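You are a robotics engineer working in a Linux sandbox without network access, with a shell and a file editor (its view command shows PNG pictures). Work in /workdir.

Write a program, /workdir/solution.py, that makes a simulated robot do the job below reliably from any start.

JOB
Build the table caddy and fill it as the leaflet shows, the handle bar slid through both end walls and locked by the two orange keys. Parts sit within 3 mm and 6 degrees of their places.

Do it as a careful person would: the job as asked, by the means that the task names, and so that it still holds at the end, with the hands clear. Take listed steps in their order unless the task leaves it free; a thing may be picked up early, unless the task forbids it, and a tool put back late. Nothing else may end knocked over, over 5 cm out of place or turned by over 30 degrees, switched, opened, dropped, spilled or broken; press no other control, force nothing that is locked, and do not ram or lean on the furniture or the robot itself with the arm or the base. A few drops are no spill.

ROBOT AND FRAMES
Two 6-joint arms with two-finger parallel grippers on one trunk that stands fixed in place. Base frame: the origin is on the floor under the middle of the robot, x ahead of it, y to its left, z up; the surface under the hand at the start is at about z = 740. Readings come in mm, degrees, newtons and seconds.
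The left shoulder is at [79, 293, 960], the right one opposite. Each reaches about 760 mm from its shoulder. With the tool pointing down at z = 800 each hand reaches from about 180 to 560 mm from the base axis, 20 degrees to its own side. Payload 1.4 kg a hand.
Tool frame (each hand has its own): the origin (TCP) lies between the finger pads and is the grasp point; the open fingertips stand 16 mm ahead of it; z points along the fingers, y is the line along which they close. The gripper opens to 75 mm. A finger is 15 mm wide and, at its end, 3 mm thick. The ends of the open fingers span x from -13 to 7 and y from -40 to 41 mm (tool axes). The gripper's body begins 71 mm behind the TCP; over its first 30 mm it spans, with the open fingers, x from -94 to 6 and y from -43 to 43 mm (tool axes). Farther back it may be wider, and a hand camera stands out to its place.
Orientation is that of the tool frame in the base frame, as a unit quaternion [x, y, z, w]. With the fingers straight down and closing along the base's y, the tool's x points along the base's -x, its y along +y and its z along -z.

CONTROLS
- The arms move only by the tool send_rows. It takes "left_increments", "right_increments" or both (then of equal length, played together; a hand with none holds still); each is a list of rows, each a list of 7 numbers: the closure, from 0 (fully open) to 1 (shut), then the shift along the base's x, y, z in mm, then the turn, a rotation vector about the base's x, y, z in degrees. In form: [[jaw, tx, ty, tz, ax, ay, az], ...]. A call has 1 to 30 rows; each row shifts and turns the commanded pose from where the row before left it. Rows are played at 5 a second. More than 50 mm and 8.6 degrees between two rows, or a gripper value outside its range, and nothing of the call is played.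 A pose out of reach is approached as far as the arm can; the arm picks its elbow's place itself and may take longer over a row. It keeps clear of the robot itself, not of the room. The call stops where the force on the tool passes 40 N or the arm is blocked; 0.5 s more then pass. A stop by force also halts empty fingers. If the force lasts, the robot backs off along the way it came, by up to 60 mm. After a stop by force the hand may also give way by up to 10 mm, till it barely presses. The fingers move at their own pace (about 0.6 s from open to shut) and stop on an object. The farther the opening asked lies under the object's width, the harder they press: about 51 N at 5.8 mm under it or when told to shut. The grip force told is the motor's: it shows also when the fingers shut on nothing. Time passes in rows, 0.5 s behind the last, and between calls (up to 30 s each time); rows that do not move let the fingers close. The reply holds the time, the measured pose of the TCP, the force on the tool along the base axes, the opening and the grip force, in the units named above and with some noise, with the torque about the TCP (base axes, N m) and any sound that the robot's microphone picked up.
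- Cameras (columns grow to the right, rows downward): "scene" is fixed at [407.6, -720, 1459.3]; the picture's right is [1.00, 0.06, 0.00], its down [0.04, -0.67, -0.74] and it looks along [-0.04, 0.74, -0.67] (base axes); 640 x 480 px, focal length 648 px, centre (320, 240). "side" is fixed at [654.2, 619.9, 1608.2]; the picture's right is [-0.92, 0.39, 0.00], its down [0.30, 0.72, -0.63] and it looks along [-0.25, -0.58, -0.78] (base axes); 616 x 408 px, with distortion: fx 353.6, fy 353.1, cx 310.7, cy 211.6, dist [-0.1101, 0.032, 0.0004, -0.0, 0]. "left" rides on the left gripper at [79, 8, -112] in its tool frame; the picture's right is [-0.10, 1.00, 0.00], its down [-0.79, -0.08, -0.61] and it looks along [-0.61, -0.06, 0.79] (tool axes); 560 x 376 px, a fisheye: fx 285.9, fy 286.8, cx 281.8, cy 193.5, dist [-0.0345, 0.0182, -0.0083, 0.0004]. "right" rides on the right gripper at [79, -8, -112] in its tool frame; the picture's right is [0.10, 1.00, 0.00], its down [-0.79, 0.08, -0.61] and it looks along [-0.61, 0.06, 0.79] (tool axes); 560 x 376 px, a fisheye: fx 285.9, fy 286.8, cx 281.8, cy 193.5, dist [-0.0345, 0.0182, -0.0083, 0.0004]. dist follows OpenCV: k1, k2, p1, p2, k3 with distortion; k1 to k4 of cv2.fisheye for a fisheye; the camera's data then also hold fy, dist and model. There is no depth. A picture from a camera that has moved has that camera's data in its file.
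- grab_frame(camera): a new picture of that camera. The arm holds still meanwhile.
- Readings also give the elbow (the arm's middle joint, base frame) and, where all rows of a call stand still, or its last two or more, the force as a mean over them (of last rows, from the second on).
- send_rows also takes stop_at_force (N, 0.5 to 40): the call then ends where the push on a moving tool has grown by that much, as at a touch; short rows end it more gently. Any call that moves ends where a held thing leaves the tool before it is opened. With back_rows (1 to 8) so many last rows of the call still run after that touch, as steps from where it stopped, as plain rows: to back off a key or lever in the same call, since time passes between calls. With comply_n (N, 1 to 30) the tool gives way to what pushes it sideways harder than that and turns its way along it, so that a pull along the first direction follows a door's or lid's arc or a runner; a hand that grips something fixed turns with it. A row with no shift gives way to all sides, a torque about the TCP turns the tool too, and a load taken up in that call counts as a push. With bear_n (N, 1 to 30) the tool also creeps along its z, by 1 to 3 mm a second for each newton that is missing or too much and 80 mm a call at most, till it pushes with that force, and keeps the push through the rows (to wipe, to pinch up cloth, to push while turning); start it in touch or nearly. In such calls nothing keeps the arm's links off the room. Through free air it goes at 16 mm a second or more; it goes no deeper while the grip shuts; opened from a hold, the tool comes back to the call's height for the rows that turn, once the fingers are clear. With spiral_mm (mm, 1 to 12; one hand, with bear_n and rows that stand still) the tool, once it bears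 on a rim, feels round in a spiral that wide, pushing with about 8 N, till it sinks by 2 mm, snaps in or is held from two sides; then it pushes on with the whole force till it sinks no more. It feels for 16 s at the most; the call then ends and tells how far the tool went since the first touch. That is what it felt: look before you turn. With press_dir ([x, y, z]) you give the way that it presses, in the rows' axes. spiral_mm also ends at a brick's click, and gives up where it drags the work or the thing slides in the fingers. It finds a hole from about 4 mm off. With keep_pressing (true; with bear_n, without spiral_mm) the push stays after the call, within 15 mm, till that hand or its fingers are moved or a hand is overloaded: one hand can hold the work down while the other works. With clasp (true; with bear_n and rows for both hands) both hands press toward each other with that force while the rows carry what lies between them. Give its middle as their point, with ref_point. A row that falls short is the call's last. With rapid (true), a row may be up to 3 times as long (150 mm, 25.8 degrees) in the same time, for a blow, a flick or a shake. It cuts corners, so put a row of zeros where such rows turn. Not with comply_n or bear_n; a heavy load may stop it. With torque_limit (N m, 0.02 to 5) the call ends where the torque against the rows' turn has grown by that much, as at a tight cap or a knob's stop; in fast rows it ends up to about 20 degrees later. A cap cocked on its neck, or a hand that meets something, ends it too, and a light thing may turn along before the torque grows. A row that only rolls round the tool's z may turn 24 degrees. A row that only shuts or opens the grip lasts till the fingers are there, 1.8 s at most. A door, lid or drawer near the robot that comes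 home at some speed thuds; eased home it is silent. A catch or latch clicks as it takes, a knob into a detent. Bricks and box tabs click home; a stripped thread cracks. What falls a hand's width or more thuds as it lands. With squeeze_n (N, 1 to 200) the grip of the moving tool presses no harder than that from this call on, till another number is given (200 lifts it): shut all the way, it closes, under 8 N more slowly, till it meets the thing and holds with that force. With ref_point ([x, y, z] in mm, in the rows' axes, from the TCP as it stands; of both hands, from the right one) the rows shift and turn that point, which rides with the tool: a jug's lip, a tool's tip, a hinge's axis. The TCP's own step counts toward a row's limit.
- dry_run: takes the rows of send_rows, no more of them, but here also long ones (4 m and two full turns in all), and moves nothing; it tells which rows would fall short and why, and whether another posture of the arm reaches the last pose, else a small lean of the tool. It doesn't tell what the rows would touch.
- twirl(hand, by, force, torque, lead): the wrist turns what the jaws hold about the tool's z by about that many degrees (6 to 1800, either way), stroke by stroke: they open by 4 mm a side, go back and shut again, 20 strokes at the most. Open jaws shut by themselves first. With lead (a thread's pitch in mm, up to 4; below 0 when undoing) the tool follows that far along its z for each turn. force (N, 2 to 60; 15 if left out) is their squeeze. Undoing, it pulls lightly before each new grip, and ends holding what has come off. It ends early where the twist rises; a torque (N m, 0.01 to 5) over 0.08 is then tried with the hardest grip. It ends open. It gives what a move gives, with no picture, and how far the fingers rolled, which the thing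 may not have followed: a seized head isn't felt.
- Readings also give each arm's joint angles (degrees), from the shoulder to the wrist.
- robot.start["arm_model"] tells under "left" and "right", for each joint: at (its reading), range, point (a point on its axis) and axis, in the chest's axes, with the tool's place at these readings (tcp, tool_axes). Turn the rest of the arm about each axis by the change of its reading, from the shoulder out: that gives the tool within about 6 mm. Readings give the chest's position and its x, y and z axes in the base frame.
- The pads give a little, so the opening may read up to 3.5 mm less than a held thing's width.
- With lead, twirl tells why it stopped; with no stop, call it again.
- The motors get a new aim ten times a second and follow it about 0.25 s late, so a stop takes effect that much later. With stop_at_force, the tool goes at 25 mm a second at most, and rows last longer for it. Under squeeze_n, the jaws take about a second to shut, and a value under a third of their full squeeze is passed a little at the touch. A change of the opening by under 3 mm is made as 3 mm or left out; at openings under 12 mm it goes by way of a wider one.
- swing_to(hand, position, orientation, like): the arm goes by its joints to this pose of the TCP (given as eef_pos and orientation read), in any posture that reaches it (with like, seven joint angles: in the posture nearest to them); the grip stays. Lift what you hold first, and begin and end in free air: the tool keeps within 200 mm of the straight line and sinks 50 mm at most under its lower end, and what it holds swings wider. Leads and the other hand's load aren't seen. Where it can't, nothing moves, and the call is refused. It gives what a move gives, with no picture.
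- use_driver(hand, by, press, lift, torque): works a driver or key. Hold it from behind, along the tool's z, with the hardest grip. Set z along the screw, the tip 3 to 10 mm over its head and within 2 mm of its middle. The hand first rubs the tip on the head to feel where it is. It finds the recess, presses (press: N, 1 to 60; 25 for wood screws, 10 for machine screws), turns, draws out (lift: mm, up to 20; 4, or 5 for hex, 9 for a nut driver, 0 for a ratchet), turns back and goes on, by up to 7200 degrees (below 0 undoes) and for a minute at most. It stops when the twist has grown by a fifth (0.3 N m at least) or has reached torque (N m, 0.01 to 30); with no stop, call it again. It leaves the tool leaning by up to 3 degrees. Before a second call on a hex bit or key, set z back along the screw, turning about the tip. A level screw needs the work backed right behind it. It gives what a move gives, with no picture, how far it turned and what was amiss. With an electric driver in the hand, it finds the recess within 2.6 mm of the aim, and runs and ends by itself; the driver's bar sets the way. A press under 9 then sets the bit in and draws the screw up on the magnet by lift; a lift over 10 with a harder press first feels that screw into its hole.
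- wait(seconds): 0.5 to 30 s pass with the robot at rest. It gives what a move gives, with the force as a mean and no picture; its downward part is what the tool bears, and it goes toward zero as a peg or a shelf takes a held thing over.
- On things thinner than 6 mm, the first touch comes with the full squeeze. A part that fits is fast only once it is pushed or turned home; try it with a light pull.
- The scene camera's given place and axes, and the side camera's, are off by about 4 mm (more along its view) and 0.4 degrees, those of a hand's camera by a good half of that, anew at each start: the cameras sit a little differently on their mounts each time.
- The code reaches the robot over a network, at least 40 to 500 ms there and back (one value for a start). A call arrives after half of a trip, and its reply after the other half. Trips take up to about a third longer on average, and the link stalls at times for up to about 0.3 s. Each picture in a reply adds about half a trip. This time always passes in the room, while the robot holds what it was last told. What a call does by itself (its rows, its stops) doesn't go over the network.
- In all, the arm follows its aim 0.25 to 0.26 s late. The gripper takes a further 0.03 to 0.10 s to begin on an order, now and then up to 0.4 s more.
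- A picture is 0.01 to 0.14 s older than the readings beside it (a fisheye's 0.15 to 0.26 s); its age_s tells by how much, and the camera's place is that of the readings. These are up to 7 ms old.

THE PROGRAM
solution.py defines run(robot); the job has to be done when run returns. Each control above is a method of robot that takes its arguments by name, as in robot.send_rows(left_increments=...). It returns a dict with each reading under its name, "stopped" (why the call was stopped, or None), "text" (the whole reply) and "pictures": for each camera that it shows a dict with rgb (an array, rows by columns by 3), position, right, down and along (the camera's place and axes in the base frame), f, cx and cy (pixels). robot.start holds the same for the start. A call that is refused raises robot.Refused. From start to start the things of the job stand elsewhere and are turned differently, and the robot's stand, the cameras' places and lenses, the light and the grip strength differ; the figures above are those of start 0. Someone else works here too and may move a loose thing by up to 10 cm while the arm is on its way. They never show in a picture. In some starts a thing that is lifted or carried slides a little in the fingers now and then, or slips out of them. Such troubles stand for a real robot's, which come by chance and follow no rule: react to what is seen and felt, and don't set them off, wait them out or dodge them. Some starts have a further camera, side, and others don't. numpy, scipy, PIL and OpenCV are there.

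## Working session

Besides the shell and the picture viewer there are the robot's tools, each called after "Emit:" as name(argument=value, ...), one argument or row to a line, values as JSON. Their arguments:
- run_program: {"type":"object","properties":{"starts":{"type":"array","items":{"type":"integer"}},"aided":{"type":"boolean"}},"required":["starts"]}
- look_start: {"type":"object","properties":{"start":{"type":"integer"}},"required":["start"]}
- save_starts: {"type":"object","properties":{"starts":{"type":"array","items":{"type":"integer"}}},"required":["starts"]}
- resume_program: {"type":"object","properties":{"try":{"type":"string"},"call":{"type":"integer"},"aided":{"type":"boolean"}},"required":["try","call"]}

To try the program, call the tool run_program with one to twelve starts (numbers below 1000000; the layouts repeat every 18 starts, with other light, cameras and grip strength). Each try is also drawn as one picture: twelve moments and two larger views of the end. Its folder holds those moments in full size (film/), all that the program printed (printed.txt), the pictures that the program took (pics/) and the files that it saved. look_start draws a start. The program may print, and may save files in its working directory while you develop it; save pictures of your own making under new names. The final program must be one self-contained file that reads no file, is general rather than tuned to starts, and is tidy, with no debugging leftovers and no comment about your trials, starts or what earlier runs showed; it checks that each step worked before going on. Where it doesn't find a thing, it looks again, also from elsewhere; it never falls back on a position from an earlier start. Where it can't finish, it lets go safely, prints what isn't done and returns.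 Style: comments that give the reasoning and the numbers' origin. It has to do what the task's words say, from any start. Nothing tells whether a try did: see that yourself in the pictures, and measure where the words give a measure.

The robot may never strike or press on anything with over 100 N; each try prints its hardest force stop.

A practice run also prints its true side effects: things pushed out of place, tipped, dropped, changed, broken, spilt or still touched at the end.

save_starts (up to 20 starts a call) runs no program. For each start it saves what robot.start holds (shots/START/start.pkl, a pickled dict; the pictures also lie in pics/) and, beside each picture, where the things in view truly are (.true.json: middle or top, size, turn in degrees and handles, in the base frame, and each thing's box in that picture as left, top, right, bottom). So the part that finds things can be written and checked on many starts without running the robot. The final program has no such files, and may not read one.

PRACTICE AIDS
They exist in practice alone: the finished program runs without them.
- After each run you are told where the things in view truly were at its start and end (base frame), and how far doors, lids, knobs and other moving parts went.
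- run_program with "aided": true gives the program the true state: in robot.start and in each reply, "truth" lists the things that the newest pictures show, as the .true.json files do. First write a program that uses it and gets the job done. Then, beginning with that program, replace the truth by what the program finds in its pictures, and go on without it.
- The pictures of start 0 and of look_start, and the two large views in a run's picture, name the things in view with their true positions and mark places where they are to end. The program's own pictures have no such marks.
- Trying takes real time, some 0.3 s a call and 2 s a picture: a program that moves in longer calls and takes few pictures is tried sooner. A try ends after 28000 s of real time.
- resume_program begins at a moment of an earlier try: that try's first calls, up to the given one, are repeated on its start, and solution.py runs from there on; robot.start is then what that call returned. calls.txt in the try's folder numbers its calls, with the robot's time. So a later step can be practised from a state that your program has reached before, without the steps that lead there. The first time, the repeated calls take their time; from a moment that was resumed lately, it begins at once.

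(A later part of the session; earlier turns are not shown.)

Emit:
run_program(
  starts=[60,61,62,63],
)

```text
start 60: the program ran to its end; ended at 1072 s after 686 calls; force stops 0; side effects: none; picture: runs/052_start60/film.png
truly, at the start (base frame, mm): caddy base middle [347.0, -86.0, 746.0], turned 24.0 degrees; side wall middle [475.0, 150.0, 778.0], turned -90.0 degrees; side wall middle [565.0, 150.0, 778.0], turned -90.0 degrees; tabbed divider middle [520.0, 150.0, 778.0], turned -90.0 degrees; cross divider middle [475.0, -255.0, 770.0], turned -90.0 degrees; end wall middle [520.0, -255.0, 815.0], turned -90.0 degrees; end wall middle [565.0, -255.0, 815.0], turned -90.0 degrees; handle bar middle [375.0, -230.0, 758.0], turned -90.0 degrees; orange key middle [413.0, -395.0, 770.0], turned -90.0 degrees; orange key middle [457.0, -395.0, 770.0], turned -90.0 degrees; salt shaker middle [371.0, 67.0, 780.0], turned 128.0 degrees; pepper shaker middle [361.0, 362.0, 780.0], turned -102.0 degrees; sauce bottle middle [297.0, 112.0, 791.0], turned 7.0 degrees; mustard bottle middle [519.0, 315.0, 791.0], turned 80.0 degrees; leaflet middle [748.0, -121.0, 873.0], turned -76.0 degrees
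truly, at the end (base frame, mm): caddy base middle [330.0, -59.0, 746.0], turned 15.0 degrees; side wall middle [345.0, -113.0, 772.0], turned 15.0 degrees; side wall middle [315.0, -5.0, 772.0], turned -165.0 degrees; tabbed divider middle [330.0, -59.0, 772.0], turned 15.0 degrees; cross divider middle [330.0, -59.0, 776.0], turned -75.0 degrees; end wall middle [276.0, -74.0, 821.0], turned -75.0 degrees; end wall middle [384.0, -45.0, 821.0], turned -75.0 degrees; handle bar middle [329.0, -60.0, 877.0], turned -165.0 degrees; orange key middle [390.0, -44.0, 886.0], turned 105.0 degrees; orange key middle [269.0, -75.0, 886.0], turned 105.0 degrees; salt shaker middle [350.0, -24.0, 792.0], turned 129.0 degrees; pepper shaker middle [295.0, -39.0, 792.0], turned 93.0 degrees; sauce bottle middle [363.0, -79.0, 803.0], turned 37.0 degrees; mustard bottle middle [311.0, -94.0, 803.0], turned 50.0 degrees
The caddy is built and filled.

start 61: the program ran to its end; ended at 1201 s after 718 calls; force stops 0; side effects: none; picture: runs/052_start61/film.png
truly, at the start (base frame, mm): caddy base middle [470.0, 97.0, 746.0], turned 106.0 degrees; side wall middle [425.0, 300.0, 778.0], turned -90.0 degrees; side wall middle [515.0, 300.0, 778.0], turned -90.0 degrees; tabbed divider middle [470.0, 300.0, 778.0], turned -90.0 degrees; cross divider middle [425.0, -105.0, 770.0], turned -90.0 degrees; end wall middle [470.0, -105.0, 815.0], turned -90.0 degrees; end wall middle [515.0, -105.0, 815.0], turned -90.0 degrees; handle bar middle [325.0, -80.0, 758.0], turned -90.0 degrees; orange key middle [363.0, -245.0, 770.0], turned -90.0 degrees; orange key middle [407.0, -245.0, 770.0], turned -90.0 degrees; salt shaker middle [269.0, 480.0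, 780.0], turned 68.0 degrees; pepper shaker middle [566.0, 234.0, 780.0], turned 6.0 degrees; sauce bottle middle [316.0, 140.0, 791.0], turned -169.0 degrees; mustard bottle middle [288.0, 359.0, 791.0], turned -95.0 degrees; red letter v middle [365.0, -490.0, 783.0], turned -90.0 degrees; red letter i middle [425.0, -490.0, 783.0], turned -90.0 degrees
truly, at the end (base frame, mm): caddy base middle [293.0, 119.0, 746.0], turned 166.0 degrees; side wall middle [307.0, 173.0, 772.0], turned -15.0 degrees; side wall middle [279.0, 65.0, 772.0], turned 165.0 degrees; tabbed divider middle [293.0, 119.0, 772.0], turned -15.0 degrees; cross divider middle [293.0, 119.0, 776.0], turned -104.0 degrees; end wall middle [239.0, 133.0, 821.0], turned -104.0 degrees; end wall middle [347.0, 105.0, 821.0], turned -104.0 degrees; handle bar middle [292.0, 119.0, 877.0], turned -15.0 degrees; orange key middle [353.0, 102.0, 886.0], turned -105.0 degrees; orange key middle [232.0, 135.0, 886.0], turned -105.0 degrees; salt shaker middle [327.0, 140.0, 792.0], turned 38.0 degrees; pepper shaker middle [272.0, 154.0, 792.0], turned -71.0 degrees; sauce bottle middle [313.0, 84.0, 803.0], turned 145.0 degrees; mustard bottle middle [259.0, 99.0, 803.0], turned -171.0 degrees; red letter v middle [365.0, -490.0, 783.0], turned -90.0 degrees; red letter i middle [425.0, -490.0, 783.0], turned -90.0 degrees
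The caddy is built and filled.

start 62: the program ran to its end; ended at 1264 s after 684 calls; force stops 0; side effects: none; picture: runs/052_start62/film.png
truly, at the start (base frame, mm): caddy base middle [330.0, 71.0, 746.0], turned 80.0 degrees; side wall middle [425.0, 300.0, 778.0], turned -90.0 degrees; side wall middle [515.0, 300.0, 778.0], turned -90.0 degrees; tabbed divider middle [470.0, 300.0, 778.0], turned -90.0 degrees; cross divider middle [425.0, -105.0, 770.0], turned -90.0 degrees; end wall middle [470.0, -105.0, 815.0], turned -90.0 degrees; end wall middle [515.0, -105.0, 815.0], turned -90.0 degrees; handle bar middle [325.0, -80.0, 758.0], turned -90.0 degrees; orange key middle [363.0, -245.0, 770.0], turned -90.0 degrees; orange key middle [407.0, -245.0, 770.0], turned -90.0 degrees; salt shaker middle [267.0, 507.0, 780.0], turned -7.0 degrees; pepper shaker middle [284.0, 323.0, 780.0], turned 141.0 degrees; sauce bottle middle [578.0, 212.0, 791.0], turned -166.0 degrees; mustard bottle middle [408.0, 429.0, 791.0], turned 128.0 degrees; red letter v middle [365.0, -490.0, 783.0], turned -90.0 degrees; red letter i middle [425.0, -490.0, 783.0], turned -90.0 degrees
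truly, at the end (base frame, mm): caddy base middle [283.0, 100.0, 746.0], turned 180.0 degrees; side wall middle [283.0, 44.0, 772.0], turned 180.0 degrees; side wall middle [283.0, 156.0, 772.0], turned 180.0 degrees; tabbed divider middle [283.0, 100.0, 772.0], turned 180.0 degrees; cross divider middle [283.0, 100.0, 776.0], turned -90.0 degrees; end wall middle [339.0, 100.0, 821.0], turned -90.0 degrees; end wall middle [227.0, 101.0, 821.0], turned -90.0 degrees; handle bar middle [283.0, 101.0, 877.0], turned 0.0 degrees; orange key middle [346.0, 100.0, 886.0], turned 90.0 degrees; orange key middle [221.0, 101.0, 886.0], turned -90.0 degrees; salt shaker middle [255.0, 72.0, 792.0], turned -128.0 degrees; pepper shaker middle [311.0, 72.0, 792.0], turned 141.0 degrees; sauce bottle middle [255.0, 129.0, 803.0], turned 102.0 degrees; mustard bottle middle [310.0, 129.0, 803.0], turned -127.0 degrees; red letter v middle [365.0, -490.0, 783.0], turned -90.0 degrees; red letter i middle [425.0, -490.0, 783.0], turned -90.0 degrees
The caddy is built and filled.

start 63: the program ran to its end; ended at 980 s after 635 calls; force stops 0; side effects: none; picture: runs/052_start63/film.png
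truly, at the start (base frame, mm): caddy base middle [610.0, 126.0, 746.0], turned 176.0 degrees; side wall middle [475.0, 300.0, 778.0], turned -90.0 degrees; side wall middle [565.0, 300.0, 778.0], turned -90.0 degrees; tabbed divider middle [520.0, 300.0, 778.0], turned -90.0 degrees; cross divider middle [475.0, -105.0, 770.0], turned -90.0 degrees; end wall middle [520.0, -105.0, 815.0], turned -90.0 degrees; end wall middle [565.0, -105.0, 815.0], turned -90.0 degrees; handle bar middle [375.0, -80.0, 758.0], turned -90.0 degrees; orange key middle [413.0, -245.0, 770.0], turned -90.0 degrees; orange key middle [457.0, -245.0, 770.0], turned -90.0 degrees; salt shaker middle [379.0, 106.0, 780.0], turned -147.0 degrees; pepper shaker middle [419.0, 403.0, 780.0], turned 128.0 degrees; sauce bottle middle [601.0, 472.0, 791.0], turned -4.0 degrees; mustard bottle middle [375.0, 263.0, 791.0], turned 79.0 degrees; red letter v middle [415.0, -490.0, 783.0], turned -90.0 degrees
truly, at the end (base frame, mm): caddy base middle [325.0, 116.0, 746.0], turned 166.0 degrees; side wall middle [338.0, 170.0, 772.0], turned 166.0 degrees; side wall middle [312.0, 61.0, 772.0], turned 166.0 degrees; tabbed divider middle [325.0, 116.0, 772.0], turned 166.0 degrees; cross divider middle [325.0, 116.0, 776.0], turned -104.0 degrees; end wall middle [271.0, 129.0, 821.0], turned -104.0 degrees; end wall middle [379.0, 102.0, 821.0], turned -104.0 degrees; handle bar middle [326.0, 116.0, 877.0], turned -13.0 degrees; orange key middle [386.0, 101.0, 886.0], turned 76.0 degrees; orange key middle [265.0, 130.0, 886.0], turned -104.0 degrees; salt shaker middle [359.0, 137.0, 792.0], turned -130.0 degrees; pepper shaker middle [304.0, 150.0, 792.0], turned 23.0 degrees; sauce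 bottle middle [345.0, 82.0, 803.0], turned -123.0 degrees; mustard bottle middle [291.0, 95.0, 803.0], turned 50.0 degrees; red letter v middle [415.0, -490.0, 783.0], turned -90.0 degrees; red letter i middle [475.0, -490.0, 783.0], turned -90.0 degrees
The caddy is built and filled.
```

```bash
cd /workdir; cat > tmp/j052.txt <<'EOF'
60: 330 -59 746 15; 345 -113 772 15; 315 -5 772 -165; 330 -59 772 15; 330 -59 776 -75; 276 -74 821 -75; 384 -45 821 -75; 329 -60 877 -165; 390 -44 886 105; 269 -75 886 105; 350 -24 792 129; 295 -39 792 93; 363 -79 803 37; 311 -94 803 50
61: 293 119 746 166; 307 173 772 -15; 279 65 772 165; 293 119 772 -15; 293 119 776 -104; 239 133 821 -104; 347 105 821 -104; 292 119 877 -15; 353 102 886 -105; 232 135 886 -105; 327 140 792 38; 272 154 792 -71; 313 84 803 145; 259 99 803 -171
62: 283 100 746 180; 283 44 772 180; 283 156 772 180; 283 100 772 180; 283 100 776 -90; 339 100 821 -90; 227 101 821 -90; 283 101 877 0; 346 100 886 90; 221 101 886 -90; 255 72 792 -128; 311 72 792 141; 255 129 803 102; 310 129 803 -127
63: 325 116 746 166; 338 170 772 166; 312 61 772 166; 325 116 772 166; 325 116 776 -104; 271 129 821 -104; 379 102 821 -104; 326 116 877 -13; 386 101 886 76; 265 130 886 -104; 359 137 792 -130; 304 150 792 23; 345 82 803 -123; 291 95 803 50
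EOF
python tmp/judge.py tmp/j052.txt
```

```text
60 OK   13 parts, worst 1.4 mm 0 deg | hand 1.4 key 1.4 sauc 1.3
61 OK   13 parts, worst 2.0 mm 1 deg | key 2.0 pepp 1.2
62 OK   13 parts, worst 1.4 mm 0 deg | key 1.3 must 1.4
63 OK   13 parts, worst 1.4 mm 1 deg | key 1.4
```

Emit:
run_program(
  starts=[64,65,66,67],
)

```text
start 64: the program ran to its end; ended at 971 s after 629 calls; force stops 0; side effects: none; picture: runs/053_start64/film.png
truly, at the start (base frame, mm): caddy base middle [297.0, 120.0, 746.0], turned 24.0 degrees; side wall middle [425.0, 300.0, 778.0], turned -90.0 degrees; side wall middle [515.0, 300.0, 778.0], turned -90.0 degrees; tabbed divider middle [470.0, 300.0, 778.0], turned -90.0 degrees; cross divider middle [425.0, -105.0, 770.0], turned -90.0 degrees; end wall middle [470.0, -105.0, 815.0], turned -90.0 degrees; end wall middle [515.0, -105.0, 815.0], turned -90.0 degrees; handle bar middle [325.0, -80.0, 758.0], turned -90.0 degrees; orange key middle [363.0, -245.0, 770.0], turned -90.0 degrees; orange key middle [407.0, -245.0, 770.0], turned -90.0 degrees; salt shaker middle [493.0, 164.0, 780.0], turned -96.0 degrees; pepper shaker middle [270.0, 263.0, 780.0], turned 23.0 degrees; sauce bottle middle [441.0, 68.0, 791.0], turned -76.0 degrees; mustard bottle middle [350.0, 343.0, 791.0], turned 119.0 degrees; red letter v middle [365.0, -490.0, 783.0], turned -90.0 degrees; red letter i middle [425.0, -490.0, 783.0], turned -90.0 degrees
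truly, at the end (base frame, mm): caddy base middle [297.0, 118.0, 746.0], turned 23.0 degrees; side wall middle [319.0, 67.0, 772.0], turned 23.0 degrees; side wall middle [275.0, 170.0, 772.0], turned 23.0 degrees; tabbed divider middle [297.0, 118.0, 772.0], turned 23.0 degrees; cross divider middle [297.0, 118.0, 776.0], turned -67.0 degrees; end wall middle [348.0, 141.0, 821.0], turned -67.0 degrees; end wall middle [246.0, 96.0, 821.0], turned -67.0 degrees; handle bar middle [296.0, 118.0, 877.0], turned 24.0 degrees; orange key middle [239.0, 92.0, 886.0], turned -66.0 degrees; orange key middle [354.0, 144.0, 886.0], turned 114.0 degrees; salt shaker middle [282.0, 81.0, 792.0], turned -117.0 degrees; pepper shaker middle [334.0, 105.0, 792.0], turned 107.0 degrees; sauce bottle middle [260.0, 132.0, 803.0], turned -112.0 degrees; mustard bottle middle [311.0, 156.0, 803.0], turned -143.0 degrees; red letter v middle [365.0, -490.0, 783.0], turned -90.0 degrees; red letter i middle [425.0, -490.0, 783.0], turned -90.0 degrees
The caddy is built and filled.

start 65: the program ran to its end; ended at 1140 s after 661 calls; force stops 0; side effects: none; picture: runs/053_start65/film.png
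truly, at the start (base frame, mm): caddy base middle [536.0, 42.0, 746.0], turned -117.0 degrees; side wall middle [475.0, 250.0, 778.0], turned -90.0 degrees; side wall middle [565.0, 250.0, 778.0], turned -90.0 degrees; tabbed divider middle [520.0, 250.0, 778.0], turned -90.0 degrees; cross divider middle [475.0, -155.0, 770.0], turned -90.0 degrees; end wall middle [520.0, -155.0, 815.0], turned -90.0 degrees; end wall middle [565.0, -155.0, 815.0], turned -90.0 degrees; handle bar middle [375.0, -130.0, 758.0], turned -90.0 degrees; orange key middle [413.0, -295.0, 770.0], turned -90.0 degrees; orange key middle [457.0, -295.0, 770.0], turned -90.0 degrees; salt shaker middle [619.0, 350.0, 780.0], turned -76.0 degrees; pepper shaker middle [331.0, 7.0, 780.0], turned 62.0 degrees; sauce bottle middle [373.0, 208.0, 791.0], turned 72.0 degrees; mustard bottle middle [590.0, 423.0, 791.0], turned 29.0 degrees
truly, at the end (base frame, mm): caddy base middle [328.0, 44.0, 746.0], turned -149.0 degrees; side wall middle [357.0, -4.0, 772.0], turned 31.0 degrees; side wall middle [299.0, 92.0, 772.0], turned -149.0 degrees; tabbed divider middle [328.0, 44.0, 772.0], turned -149.0 degrees; cross divider middle [328.0, 44.0, 776.0], turned -59.0 degrees; end wall middle [376.0, 73.0, 821.0], turned -59.0 degrees; end wall middle [280.0, 15.0, 821.0], turned -59.0 degrees; handle bar middle [328.0, 44.0, 877.0], turned 31.0 degrees; orange key middle [382.0, 77.0, 886.0], turned 121.0 degrees; orange key middle [275.0, 12.0, 886.0], turned -59.0 degrees; salt shaker middle [318.0, 5.0, 792.0], turned -180.0 degrees; pepper shaker middle [367.0, 35.0, 792.0], turned -87.0 degrees; sauce bottle middle [289.0, 53.0, 803.0], turned 27.0 degrees; mustard bottle middle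 [337.0, 83.0, 803.0], turned -89.0 degrees; red letter v middle [415.0, -540.0, 783.0], turned -90.0 degrees
The caddy is built and filled.

start 66: the program ran to its end; ended at 940 s after 585 calls; force stops 0; side effects: none; picture: runs/053_start66/film.png
truly, at the start (base frame, mm): caddy base middle [493.0, 153.0, 746.0], turned -16.0 degrees; side wall middle [475.0, 350.0, 778.0], turned -90.0 degrees; side wall middle [565.0, 350.0, 778.0], turned -90.0 degrees; tabbed divider middle [520.0, 350.0, 778.0], turned -90.0 degrees; cross divider middle [475.0, -55.0, 770.0], turned -90.0 degrees; end wall middle [520.0, -55.0, 815.0], turned -90.0 degrees; end wall middle [565.0, -55.0, 815.0], turned -90.0 degrees; handle bar middle [375.0, -30.0, 758.0], turned -90.0 degrees; orange key middle [413.0, -195.0, 770.0], turned -90.0 degrees; orange key middle [457.0, -195.0, 770.0], turned -90.0 degrees; salt shaker middle [632.0, 394.0, 780.0], turned 161.0 degrees; pepper shaker middle [428.0, 298.0, 780.0], turned -34.0 degrees; sauce bottle middle [346.0, 424.0, 791.0], turned -8.0 degrees; mustard bottle middle [325.0, 529.0, 791.0], turned 93.0 degrees; red letter v middle [415.0, -440.0, 783.0], turned -90.0 degrees; red letter s middle [415.0, -500.0, 783.0], turned -90.0 degrees
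truly, at the end (base frame, mm): caddy base middle [344.0, 148.0, 746.0], turned 29.0 degrees; side wall middle [317.0, 197.0, 772.0], turned -151.0 degrees; side wall middle [372.0, 100.0, 772.0], turned 29.0 degrees; tabbed divider middle [344.0, 148.0, 772.0], turned 29.0 degrees; cross divider middle [344.0, 148.0, 776.0], turned -61.0 degrees; end wall middle [393.0, 176.0, 821.0], turned -61.0 degrees; end wall middle [296.0, 121.0, 821.0], turned -61.0 degrees; handle bar middle [345.0, 148.0, 877.0], turned 29.0 degrees; orange key middle [399.0, 179.0, 886.0], turned -61.0 degrees; orange key middle [290.0, 118.0, 886.0], turned -61.0 degrees; salt shaker middle [333.0, 111.0, 792.0], turned 40.0 degrees; pepper shaker middle [382.0, 138.0, 792.0], turned -49.0 degrees; sauce bottle middle [305.0, 158.0, 803.0], turned -40.0 degrees; mustard bottle middle [353.0, 187.0, 803.0], turned -162.0 degrees; red letter v middle [415.0, -440.0, 783.0], turned -90.0 degrees; red letter s middle [415.0, -500.0, 783.0], turned -90.0 degrees
The caddy is built and filled.

start 67: the program ran to its end; ended at 1402 s after 698 calls; force stops 0; side effects: none; picture: runs/053_start67/film.png
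truly, at the start (base frame, mm): caddy base middle [450.0, 30.0, 746.0], turned 6.0 degrees; side wall middle [525.0, 200.0, 778.0], turned -90.0 degrees; side wall middle [615.0, 200.0, 778.0], turned -90.0 degrees; tabbed divider middle [570.0, 200.0, 778.0], turned -90.0 degrees; cross divider middle [525.0, -205.0, 770.0], turned -90.0 degrees; end wall middle [570.0, -205.0, 815.0], turned -90.0 degrees; end wall middle [615.0, -205.0, 815.0], turned -90.0 degrees; handle bar middle [425.0, -180.0, 758.0], turned -90.0 degrees; orange key middle [463.0, -345.0, 770.0], turned -90.0 degrees; orange key middle [507.0, -345.0, 770.0], turned -90.0 degrees; salt shaker middle [571.0, -22.0, 780.0], turned -178.0 degrees; pepper shaker middle [435.0, 238.0, 780.0], turned -85.0 degrees; sauce bottle middle [354.0, 351.0, 791.0], turned 100.0 degrees; mustard bottle middle [511.0, 343.0, 791.0], turned -125.0 degrees; red letter v middle [465.0, -590.0, 783.0], turned -90.0 degrees; red letter s middle [465.0, -650.0, 783.0], turned -90.0 degrees
truly, at the end (base frame, mm): caddy base middle [395.0, 21.0, 746.0], turned -74.0 degrees; side wall middle [449.0, 37.0, 772.0], turned -73.0 degrees; side wall middle [342.0, 6.0, 772.0], turned -73.0 degrees; tabbed divider middle [395.0, 22.0, 772.0], turned -73.0 degrees; cross divider middle [395.0, 21.0, 776.0], turned -164.0 degrees; end wall middle [380.0, 75.0, 821.0], turned -164.0 degrees; end wall middle [411.0, -32.0, 821.0], turned -163.0 degrees; handle bar middle [396.0, 23.0, 877.0], turned -74.0 degrees; orange key middle [378.0, 83.0, 886.0], turned 16.0 degrees; orange key middle [413.0, -37.0, 886.0], turned 16.0 degrees; salt shaker middle [430.0, 3.0, 792.0], turned -148.0 degrees; pepper shaker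 middle [414.0, 56.0, 792.0], turned -129.0 degrees; sauce bottle middle [376.0, -13.0, 803.0], turned 11.0 degrees; mustard bottle middle [361.0, 40.0, 803.0], turned -153.0 degrees
The caddy is built and filled.
```

```bash
cd /workdir; cat > tmp/j053.txt <<'EOF'
64: 297 118 746 23; 319 67 772 23; 275 170 772 23; 297 118 772 23; 297 118 776 -67; 348 141 821 -67; 246 96 821 -67; 296 118 877 24; 239 92 886 -66; 354 144 886 114; 282 81 792 -117; 334 105 792 107; 260 132 803 -112; 311 156 803 -143
65: 328 44 746 -149; 357 -4 772 31; 299 92 772 -149; 328 44 772 -149; 328 44 776 -59; 376 73 821 -59; 280 15 821 -59; 328 44 877 31; 382 77 886 121; 275 12 886 -59; 318 5 792 -180; 367 35 792 -87; 289 53 803 27; 337 83 803 -89
66: 344 148 746 29; 317 197 772 -151; 372 100 772 29; 344 148 772 29; 344 148 776 -61; 393 176 821 -61; 296 121 821 -61; 345 148 877 29; 399 179 886 -61; 290 118 886 -61; 333 111 792 40; 382 138 792 -49; 305 158 803 -40; 353 187 803 -162
67: 395 21 746 -74; 449 37 772 -73; 342 6 772 -73; 395 22 772 -73; 395 21 776 -164; 380 75 821 -164; 411 -32 821 -163; 396 23 877 -74; 378 83 886 16; 413 -37 886 16; 430 3 792 -148; 414 56 792 -129; 376 -13 803 11; 361 40 803 -153
EOF
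python tmp/judge.py tmp/j053.txt; md5sum solution.py; head -30 runs/053_start67/calls.txt; grep -il "thud\|sound\|left the tool\|slip" runs/05[123]_*/calls.txt
```

```text
64 OK   13 parts, worst 1.7 mm 1 deg | key 1.7 key 1.5 pepp 1.7 must 1.4
65 OK   13 parts, worst 0.9 mm 0 deg | 
66 OK   13 parts, worst 2.2 mm 0 deg | sauc 1.6 must 2.2
67 OK   13 parts, worst 2.0 mm 1 deg | hand 1.8 key 1.2 key 2.0
47216171e3c9f56d03c25ebd3ca262f0  solution.py
1 3.3 s send_rows
2 4.8 s wait
3 5.3 s grab_frame
4 9.1 s send_rows
5 10.6 s wait
6 11.2 s grab_frame
7 14.5 s send_rows
8 16.1 s wait
9 16.6 s grab_frame
10 21.4 s send_rows
11 22.9 s wait
12 23.6 s grab_frame
13 27.0 s send_rows
14 28.5 s wait
15 29.1 s grab_frame
16 32.1 s send_rows
17 33.6 s wait
18 34.2 s grab_frame
19 36.0 s wait
20 36.6 s grab_frame
21 58.3 s send_rows
22 62.4 s send_rows
23 63.9 s wait
24 64.4 s grab_frame
25 66.9 s send_rows
26 68.5 s wait
27 69.0 s grab_frame
28 71.0 s send_rows
29 73.2 s send_rows
30 75.2 s send_rows
```

View /workdir/runs/053_start67/film.png

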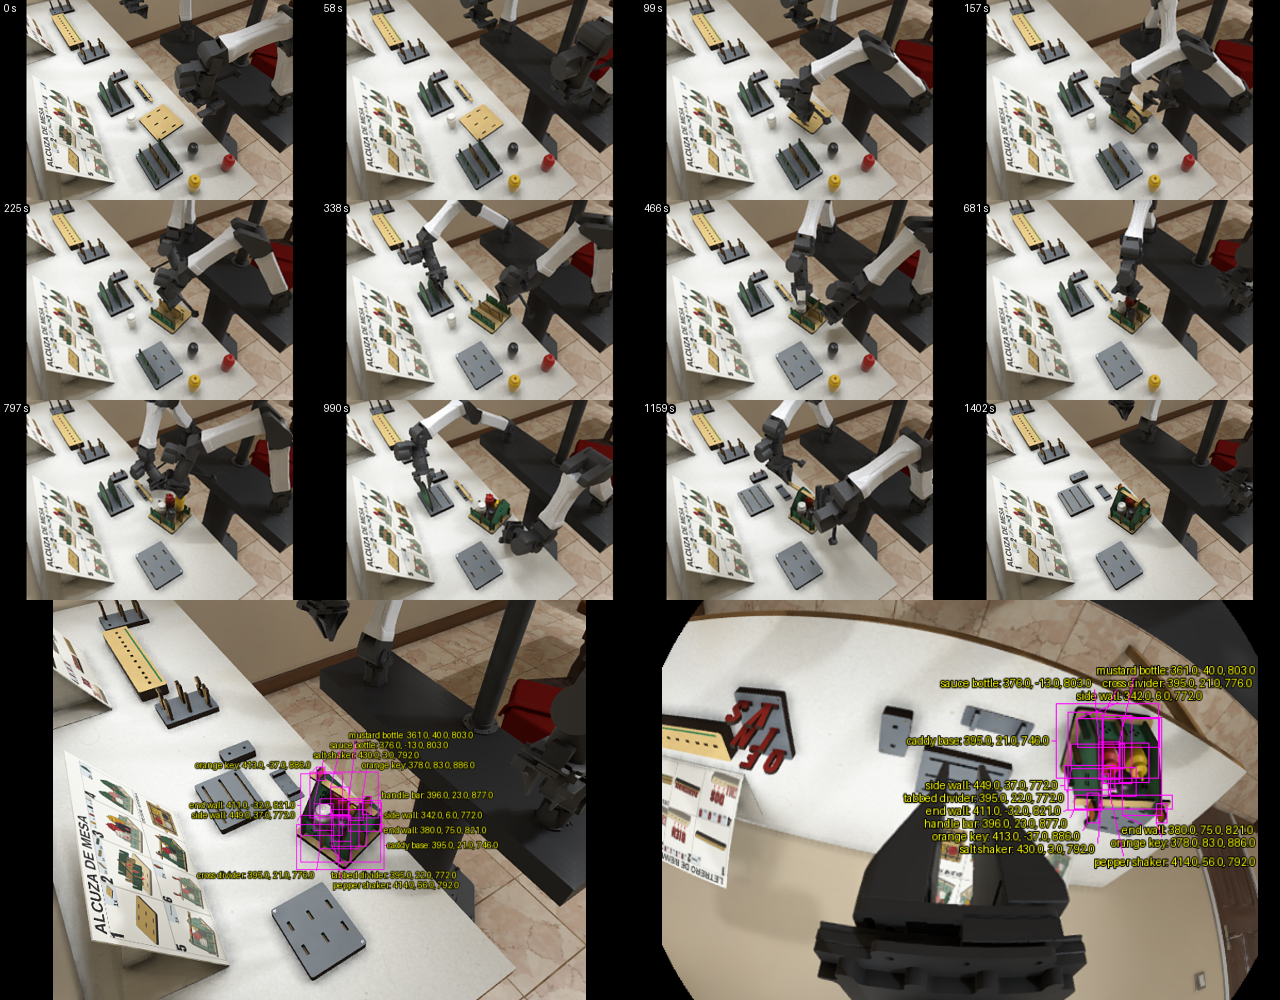

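```bash
cd /workdir; for d in runs/05[123]_*; do echo $d $(ls $d/pics | grep 'scene.png' | tr '\n' ' '); done; cut -d' ' -f4- runs/05[123]_*/calls.txt | sort | uniq -c
```

```text
runs/051_start56 000_scene.png 024_scene.png
runs/051_start57 000_scene.png 024_scene.png
runs/051_start58 000_scene.png 024_scene.png 254_scene.png
runs/051_start59 000_scene.png 024_scene.png 169_scene.png 335_scene.png
runs/052_start60 000_scene.png 023_scene.png
runs/052_start61 000_scene.png 024_scene.png 049_scene.png 316_scene.png 337_scene.png
runs/052_start62 000_scene.png 024_scene.png 063_scene.png 107_scene.png 153_scene.png 701_scene.png
runs/052_start63 000_scene.png 023_scene.png 244_scene.png
runs/053_start64 000_scene.png 024_scene.png
runs/053_start65 000_scene.png 024_scene.png
runs/053_start66 000_scene.png 024_scene.png
runs/053_start67 000_scene.png 026_scene.png 144_scene.png
   2174 grab_frame
   3749 send_rows
   2174 wait
```

Emit:
run_program(
  starts=[68,69,70],
)

```text
start 68: the program ran to its end; ended at 1321 s after 701 calls; force stops 0; side effects: none; picture: runs/054_start68/film.png
truly, at the start (base frame, mm): caddy base middle [297.0, 129.0, 746.0], turned -124.0 degrees; side wall middle [425.0, 150.0, 778.0], turned -90.0 degrees; side wall middle [515.0, 150.0, 778.0], turned -90.0 degrees; tabbed divider middle [470.0, 150.0, 778.0], turned -90.0 degrees; cross divider middle [425.0, -255.0, 770.0], turned -90.0 degrees; end wall middle [470.0, -255.0, 815.0], turned -90.0 degrees; end wall middle [515.0, -255.0, 815.0], turned -90.0 degrees; handle bar middle [325.0, -230.0, 758.0], turned -90.0 degrees; orange key middle [363.0, -395.0, 770.0], turned -90.0 degrees; orange key middle [407.0, -395.0, 770.0], turned -90.0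 degrees; salt shaker middle [548.0, -85.0, 780.0], turned -11.0 degrees; pepper shaker middle [371.0, 352.0, 780.0], turned -83.0 degrees; sauce bottle middle [604.0, 307.0, 791.0], turned 140.0 degrees; mustard bottle middle [523.0, 331.0, 791.0], turned 29.0 degrees
truly, at the end (base frame, mm): caddy base middle [300.0, -30.0, 746.0], turned 166.0 degrees; side wall middle [314.0, 25.0, 772.0], turned -14.0 degrees; side wall middle [287.0, -84.0, 772.0], turned -14.0 degrees; tabbed divider middle [301.0, -30.0, 772.0], turned -14.0 degrees; cross divider middle [301.0, -30.0, 776.0], turned -104.0 degrees; end wall middle [246.0, -16.0, 821.0], turned -104.0 degrees; end wall middle [355.0, -43.0, 821.0], turned -104.0 degrees; handle bar middle [301.0, -30.0, 877.0], turned 166.0 degrees; orange key middle [362.0, -44.0, 886.0], turned 76.0 degrees; orange key middle [241.0, -14.0, 886.0], turned 76.0 degrees; salt shaker middle [335.0, -9.0, 792.0], turned 5.0 degrees; pepper shaker middle [280.0, 3.0, 792.0], turned -80.0 degrees; sauce bottle middle [321.0, -64.0, 803.0], turned 52.0 degrees; mustard bottle middle [267.0, -51.0, 803.0], turned -30.0 degrees
The caddy is built and filled.

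start 69: the program ran to its end; ended at 1252 s after 729 calls; force stops 0; side effects: none; picture: runs/054_start69/film.png
truly, at the start (base frame, mm): caddy base middle [476.0, 126.0, 746.0], turned 90.0 degrees; side wall middle [475.0, 300.0, 778.0], turned -90.0 degrees; side wall middle [565.0, 300.0, 778.0], turned -90.0 degrees; tabbed divider middle [520.0, 300.0, 778.0], turned -90.0 degrees; cross divider middle [475.0, -105.0, 770.0], turned -90.0 degrees; end wall middle [520.0, -105.0, 815.0], turned -90.0 degrees; end wall middle [565.0, -105.0, 815.0], turned -90.0 degrees; handle bar middle [375.0, -80.0, 758.0], turned -90.0 degrees; orange key middle [413.0, -245.0, 770.0], turned -90.0 degrees; orange key middle [457.0, -245.0, 770.0], turned -90.0 degrees; salt shaker middle [627.0, 224.0, 780.0], turned -158.0 degrees; pepper shaker middle [473.0, 430.0, 780.0], turned 121.0 degrees; sauce bottle middle [322.0, 206.0, 791.0], turned -138.0 degrees; mustard bottle middle [422.0, 512.0, 791.0], turned 60.0 degrees
truly, at the end (base frame, mm): caddy base middle [420.0, 114.0, 746.0], turned 134.0 degrees; side wall middle [380.0, 75.0, 772.0], turned 134.0 degrees; side wall middle [460.0, 154.0, 772.0], turned 134.0 degrees; tabbed divider middle [420.0, 114.0, 772.0], turned 134.0 degrees; cross divider middle [420.0, 114.0, 776.0], turned -136.0 degrees; end wall middle [459.0, 74.0, 821.0], turned -136.0 degrees; end wall middle [381.0, 155.0, 821.0], turned -136.0 degrees; handle bar middle [420.0, 114.0, 877.0], turned -45.0 degrees; orange key middle [376.0, 159.0, 886.0], turned 46.0 degrees; orange key middle [464.0, 70.0, 886.0], turned 44.0 degrees; salt shaker middle [380.0, 114.0, 792.0], turned 126.0 degrees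; pepper shaker middle [418.0, 76.0, 792.0], turned 90.0 degrees; sauce bottle middle [421.0, 154.0, 803.0], turned -79.0 degrees; mustard bottle middle [459.0, 115.0, 803.0], turned -4.0 degrees; red letter v middle [415.0, -490.0, 783.0], turned -90.0 degrees; red letter i middle [475.0, -490.0, 783.0], turned -90.0 degrees
The caddy is built and filled.

start 70: the program ran to its end; ended at 1293 s after 729 calls; force stops 0; side effects: none; picture: runs/054_start70/film.png
truly, at the start (base frame, mm): caddy base middle [370.0, 70.0, 746.0], turned -174.0 degrees; side wall middle [425.0, 300.0, 778.0], turned -90.0 degrees; side wall middle [515.0, 300.0, 778.0], turned -90.0 degrees; tabbed divider middle [470.0, 300.0, 778.0], turned -90.0 degrees; cross divider middle [425.0, -105.0, 770.0], turned -90.0 degrees; end wall middle [470.0, -105.0, 815.0], turned -90.0 degrees; end wall middle [515.0, -105.0, 815.0], turned -90.0 degrees; handle bar middle [325.0, -80.0, 758.0], turned -90.0 degrees; orange key middle [363.0, -245.0, 770.0], turned -90.0 degrees; orange key middle [407.0, -245.0, 770.0], turned -90.0 degrees; salt shaker middle [248.0, -100.0, 780.0], turned -163.0 degrees; pepper shaker middle [246.0, 223.0, 780.0], turned 130.0 degrees; sauce bottle middle [351.0, 392.0, 791.0], turned 55.0 degrees; mustard bottle middle [500.0, 499.0, 791.0], turned 3.0 degrees
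truly, at the end (base frame, mm): caddy base middle [284.0, 91.0, 746.0], turned -165.0 degrees; side wall middle [269.0, 145.0, 772.0], turned -165.0 degrees; side wall middle [299.0, 37.0, 772.0], turned -165.0 degrees; tabbed divider middle [284.0, 91.0, 772.0], turned -165.0 degrees; cross divider middle [284.0, 91.0, 776.0], turned -75.0 degrees; end wall middle [230.0, 77.0, 821.0], turned -75.0 degrees; end wall middle [338.0, 106.0, 821.0], turned -75.0 degrees; handle bar middle [283.0, 91.0, 877.0], turned 15.0 degrees; orange key middle [222.0, 76.0, 886.0], turned -75.0 degrees; orange key middle [344.0, 107.0, 886.0], turned 105.0 degrees; salt shaker middle [303.0, 125.0, 792.0], turned -103.0 degrees; pepper shaker middle [250.0, 111.0, 792.0], turned -155.0 degrees; sauce bottle middle [317.0, 71.0, 803.0], turned -20.0 degrees; mustard bottle middle [265.0, 57.0, 803.0], turned -147.0 degrees; red letter v middle [365.0, -490.0, 783.0], turned -90.0 degrees; red letter i middle [425.0, -490.0, 783.0], turned -90.0 degrees
The caddy is built and filled.
```

```bash
cd /workdir; cat > tmp/j054.txt <<'EOF'
68: 300 -30 746 166; 314 25 772 -14; 287 -84 772 -14; 301 -30 772 -14; 301 -30 776 -104; 246 -16 821 -104; 355 -43 821 -104; 301 -30 877 166; 362 -44 886 76; 241 -14 886 76; 335 -9 792 5; 280 3 792 -80; 321 -64 803 52; 267 -51 803 -30
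69: 420 114 746 134; 380 75 772 134; 460 154 772 134; 420 114 772 134; 420 114 776 -136; 459 74 821 -136; 381 155 821 -136; 420 114 877 -45; 376 159 886 46; 464 70 886 44; 380 114 792 126; 418 76 792 90; 421 154 803 -79; 459 115 803 -4
70: 284 91 746 -165; 269 145 772 -165; 299 37 772 -165; 284 91 772 -165; 284 91 776 -75; 230 77 821 -75; 338 106 821 -75; 283 91 877 15; 222 76 886 -75; 344 107 886 105; 303 125 792 -103; 250 111 792 -155; 317 71 803 -20; 265 57 803 -147
EOF
python tmp/judge.py tmp/j054.txt; ls runs/052_start62/pics | sed -n '1,12p'; ls runs/052_start62/pics | grep png | tail -n 14 | tr '\n' ' '
```

```text
68 OK   13 parts, worst 1.5 mm 0 deg | key 1.5
69 OK   13 parts, worst 1.9 mm 2 deg | pepp 1.9 must 1.6
70 OK   13 parts, worst 1.8 mm 0 deg | key 1.8 sauc 1.3
000_left.json
000_left.png
000_right.json
000_right.png
000_scene.json
000_scene.png
000_side.json
000_side.png
003_left.json
003_left.png
007_left.json
007_left.png
691_right.png 697_left.png 699_right.png 701_scene.png 706_left.png 708_right.png 711_left.png 713_right.png 721_left.png 723_right.png 729_left.png 731_right.png 733_left.png 735_right.png 
```

Emit:
run_program(
  starts=[71,72,73],
)

```text
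start 71: the program ran to its end; ended at 186 s after 116 calls; force stops 0; side effects: none; picture: runs/055_start71/film.png
truly, at the start (base frame, mm): caddy base middle [442.0, 91.0, 746.0], turned 120.0 degrees; side wall middle [525.0, 300.0, 778.0], turned -90.0 degrees; side wall middle [615.0, 300.0, 778.0], turned -90.0 degrees; tabbed divider middle [570.0, 300.0, 778.0], turned -90.0 degrees; cross divider middle [525.0, -105.0, 770.0], turned -90.0 degrees; end wall middle [570.0, -105.0, 815.0], turned -90.0 degrees; end wall middle [615.0, -105.0, 815.0], turned -90.0 degrees; handle bar middle [425.0, -80.0, 758.0], turned -90.0 degrees; orange key middle [463.0, -245.0, 770.0], turned -90.0 degrees; orange key middle [507.0, -245.0, 770.0], turned -90.0 degrees; salt shaker middle [615.0, 116.0, 780.0], turned 86.0 degrees; pepper shaker middle [502.0, 500.0, 780.0], turned -168.0 degrees; sauce bottle middle [353.0, 328.0, 791.0], turned 92.0 degrees; mustard bottle middle [341.0, 414.0, 791.0], turned 169.0 degrees; red letter v middle [465.0, -490.0, 783.0], turned -90.0 degrees; red letter s middle [465.0, -550.0, 783.0], turned -90.0 degrees
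truly, at the end (base frame, mm): caddy base middle [374.0, 90.0, 746.0], turned 120.0 degrees; side wall middle [525.0, 300.0, 778.0], turned -90.0 degrees; side wall middle [615.0, 300.0, 778.0], turned -90.0 degrees; tabbed divider middle [570.0, 300.0, 778.0], turned -90.0 degrees; cross divider middle [525.0, -105.0, 770.0], turned -90.0 degrees; end wall middle [570.0, -105.0, 815.0], turned -90.0 degrees; end wall middle [615.0, -105.0, 815.0], turned -90.0 degrees; handle bar middle [425.0, -80.0, 758.0], turned -90.0 degrees; orange key middle [463.0, -245.0, 770.0], turned -90.0 degrees; orange key middle [507.0, -245.0, 770.0], turned -90.0 degrees; salt shaker middle [615.0, 116.0, 780.0], turned 86.0 degrees; pepper shaker middle [502.0, 500.0, 780.0], turned -168.0 degrees; sauce bottle middle [353.0, 328.0, 791.0], turned 92.0 degrees; mustard bottle middle [341.0, 414.0, 791.0], turned 169.0 degrees; red letter v middle [465.0, -490.0, 783.0], turned -90.0 degrees
Stopped: can't bring the base to a good place. Not done: side wall, tabbed divider, side wall, cross divider, salt shaker, pepper shaker, sauce bottle, mustard bottle, end wall, end wall, handle bar, key, key.

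start 72: the program ran to its end; ended at 1107 s after 605 calls; force stops 0; side effects: none; picture: runs/055_start72/film.png
truly, at the start (base frame, mm): caddy base middle [450.0, 62.0, 746.0], turned 137.0 degrees; side wall middle [425.0, 250.0, 778.0], turned -90.0 degrees; side wall middle [515.0, 250.0, 778.0], turned -90.0 degrees; tabbed divider middle [470.0, 250.0, 778.0], turned -90.0 degrees; cross divider middle [425.0, -155.0, 770.0], turned -90.0 degrees; end wall middle [470.0, -155.0, 815.0], turned -90.0 degrees; end wall middle [515.0, -155.0, 815.0], turned -90.0 degrees; handle bar middle [325.0, -130.0, 758.0], turned -90.0 degrees; orange key middle [363.0, -295.0, 770.0], turned -90.0 degrees; orange key middle [407.0, -295.0, 770.0], turned -90.0 degrees; salt shaker middle [285.0, 369.0, 780.0], turned -113.0 degrees; pepper shaker middle [573.0, 254.0, 780.0], turned -10.0 degrees; sauce bottle middle [284.0, 30.0, 791.0], turned 45.0 degrees; mustard bottle middle [562.0, 413.0, 791.0], turned -79.0 degrees; red letter v middle [365.0, -540.0, 783.0], turned -90.0 degrees; red letter i middle [425.0, -540.0, 783.0], turned -90.0 degrees
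truly, at the end (base frame, mm): caddy base middle [451.0, 64.0, 746.0], turned 138.0 degrees; side wall middle [413.0, 22.0, 772.0], turned -43.0 degrees; side wall middle [489.0, 105.0, 772.0], turned -43.0 degrees; tabbed divider middle [451.0, 64.0, 772.0], turned -43.0 degrees; cross divider middle [451.0, 64.0, 776.0], turned -132.0 degrees; end wall middle [492.0, 26.0, 821.0], turned -133.0 degrees; end wall middle [410.0, 101.0, 821.0], turned -132.0 degrees; handle bar middle [451.0, 64.0, 877.0], turned -42.0 degrees; orange key middle [405.0, 105.0, 886.0], turned 48.0 degrees; orange key middle [498.0, 21.0, 886.0], turned 47.0 degrees; salt shaker middle [411.0, 63.0, 792.0], turned 84.0 degrees; pepper shaker middle [453.0, 24.0, 792.0], turned -38.0 degrees; sauce bottle middle [450.0, 104.0, 803.0], turned 123.0 degrees; mustard bottle middle [491.0, 65.0, 803.0], turned -91.0 degrees; red letter v middle [365.0, -540.0, 783.0], turned -90.0 degrees; red letter i middle [425.0, -540.0, 783.0], turned -90.0 degrees
The caddy is built and filled.

start 73: the program ran to its end; ended at 1083 s after 656 calls; force stops 0; side effects: none; picture: runs/055_start73/film.png
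truly, at the start (base frame, mm): caddy base middle [362.0, -34.0, 746.0], turned -75.0 degrees; side wall middle [475.0, 200.0, 778.0], turned -90.0 degrees; side wall middle [565.0, 200.0, 778.0], turned -90.0 degrees; tabbed divider middle [520.0, 200.0, 778.0], turned -90.0 degrees; cross divider middle [475.0, -205.0, 770.0], turned -90.0 degrees; end wall middle [520.0, -205.0, 815.0], turned -90.0 degrees; end wall middle [565.0, -205.0, 815.0], turned -90.0 degrees; handle bar middle [376.0, -175.0, 758.0], turned -92.0 degrees; orange key middle [413.0, -345.0, 770.0], turned -90.0 degrees; orange key middle [457.0, -345.0, 770.0], turned -90.0 degrees; salt shaker middle [587.0, -56.0, 780.0], turned -56.0 degrees; pepper shaker middle [324.0, 263.0, 780.0], turned -170.0 degrees; sauce bottle middle [509.0, 34.0, 791.0], turned -64.0 degrees; mustard bottle middle [360.0, 403.0, 791.0], turned 55.0 degrees; leaflet middle [761.0, -73.0, 873.0], turned -85.0 degrees
truly, at the end (base frame, mm): caddy base middle [327.0, 18.0, 746.0], turned -105.0 degrees; side wall middle [381.0, 4.0, 772.0], turned -105.0 degrees; side wall middle [273.0, 32.0, 772.0], turned 75.0 degrees; tabbed divider middle [327.0, 18.0, 772.0], turned 75.0 degrees; cross divider middle [327.0, 18.0, 776.0], turned -15.0 degrees; end wall middle [342.0, 72.0, 821.0], turned 165.0 degrees; end wall middle [313.0, -36.0, 821.0], turned -15.0 degrees; handle bar middle [328.0, 19.0, 877.0], turned -105.0 degrees; orange key middle [311.0, -42.0, 886.0], turned -15.0 degrees; orange key middle [344.0, 80.0, 886.0], turned -15.0 degrees; salt shaker middle [347.0, -15.0, 792.0], turned 19.0 degrees; pepper shaker middle [361.0, 39.0, 792.0], turned -110.0 degrees; sauce bottle middle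 [294.0, -2.0, 803.0], turned -94.0 degrees; mustard bottle middle [307.0, 52.0, 803.0], turned -20.0 degrees
The caddy is built and filled.
```

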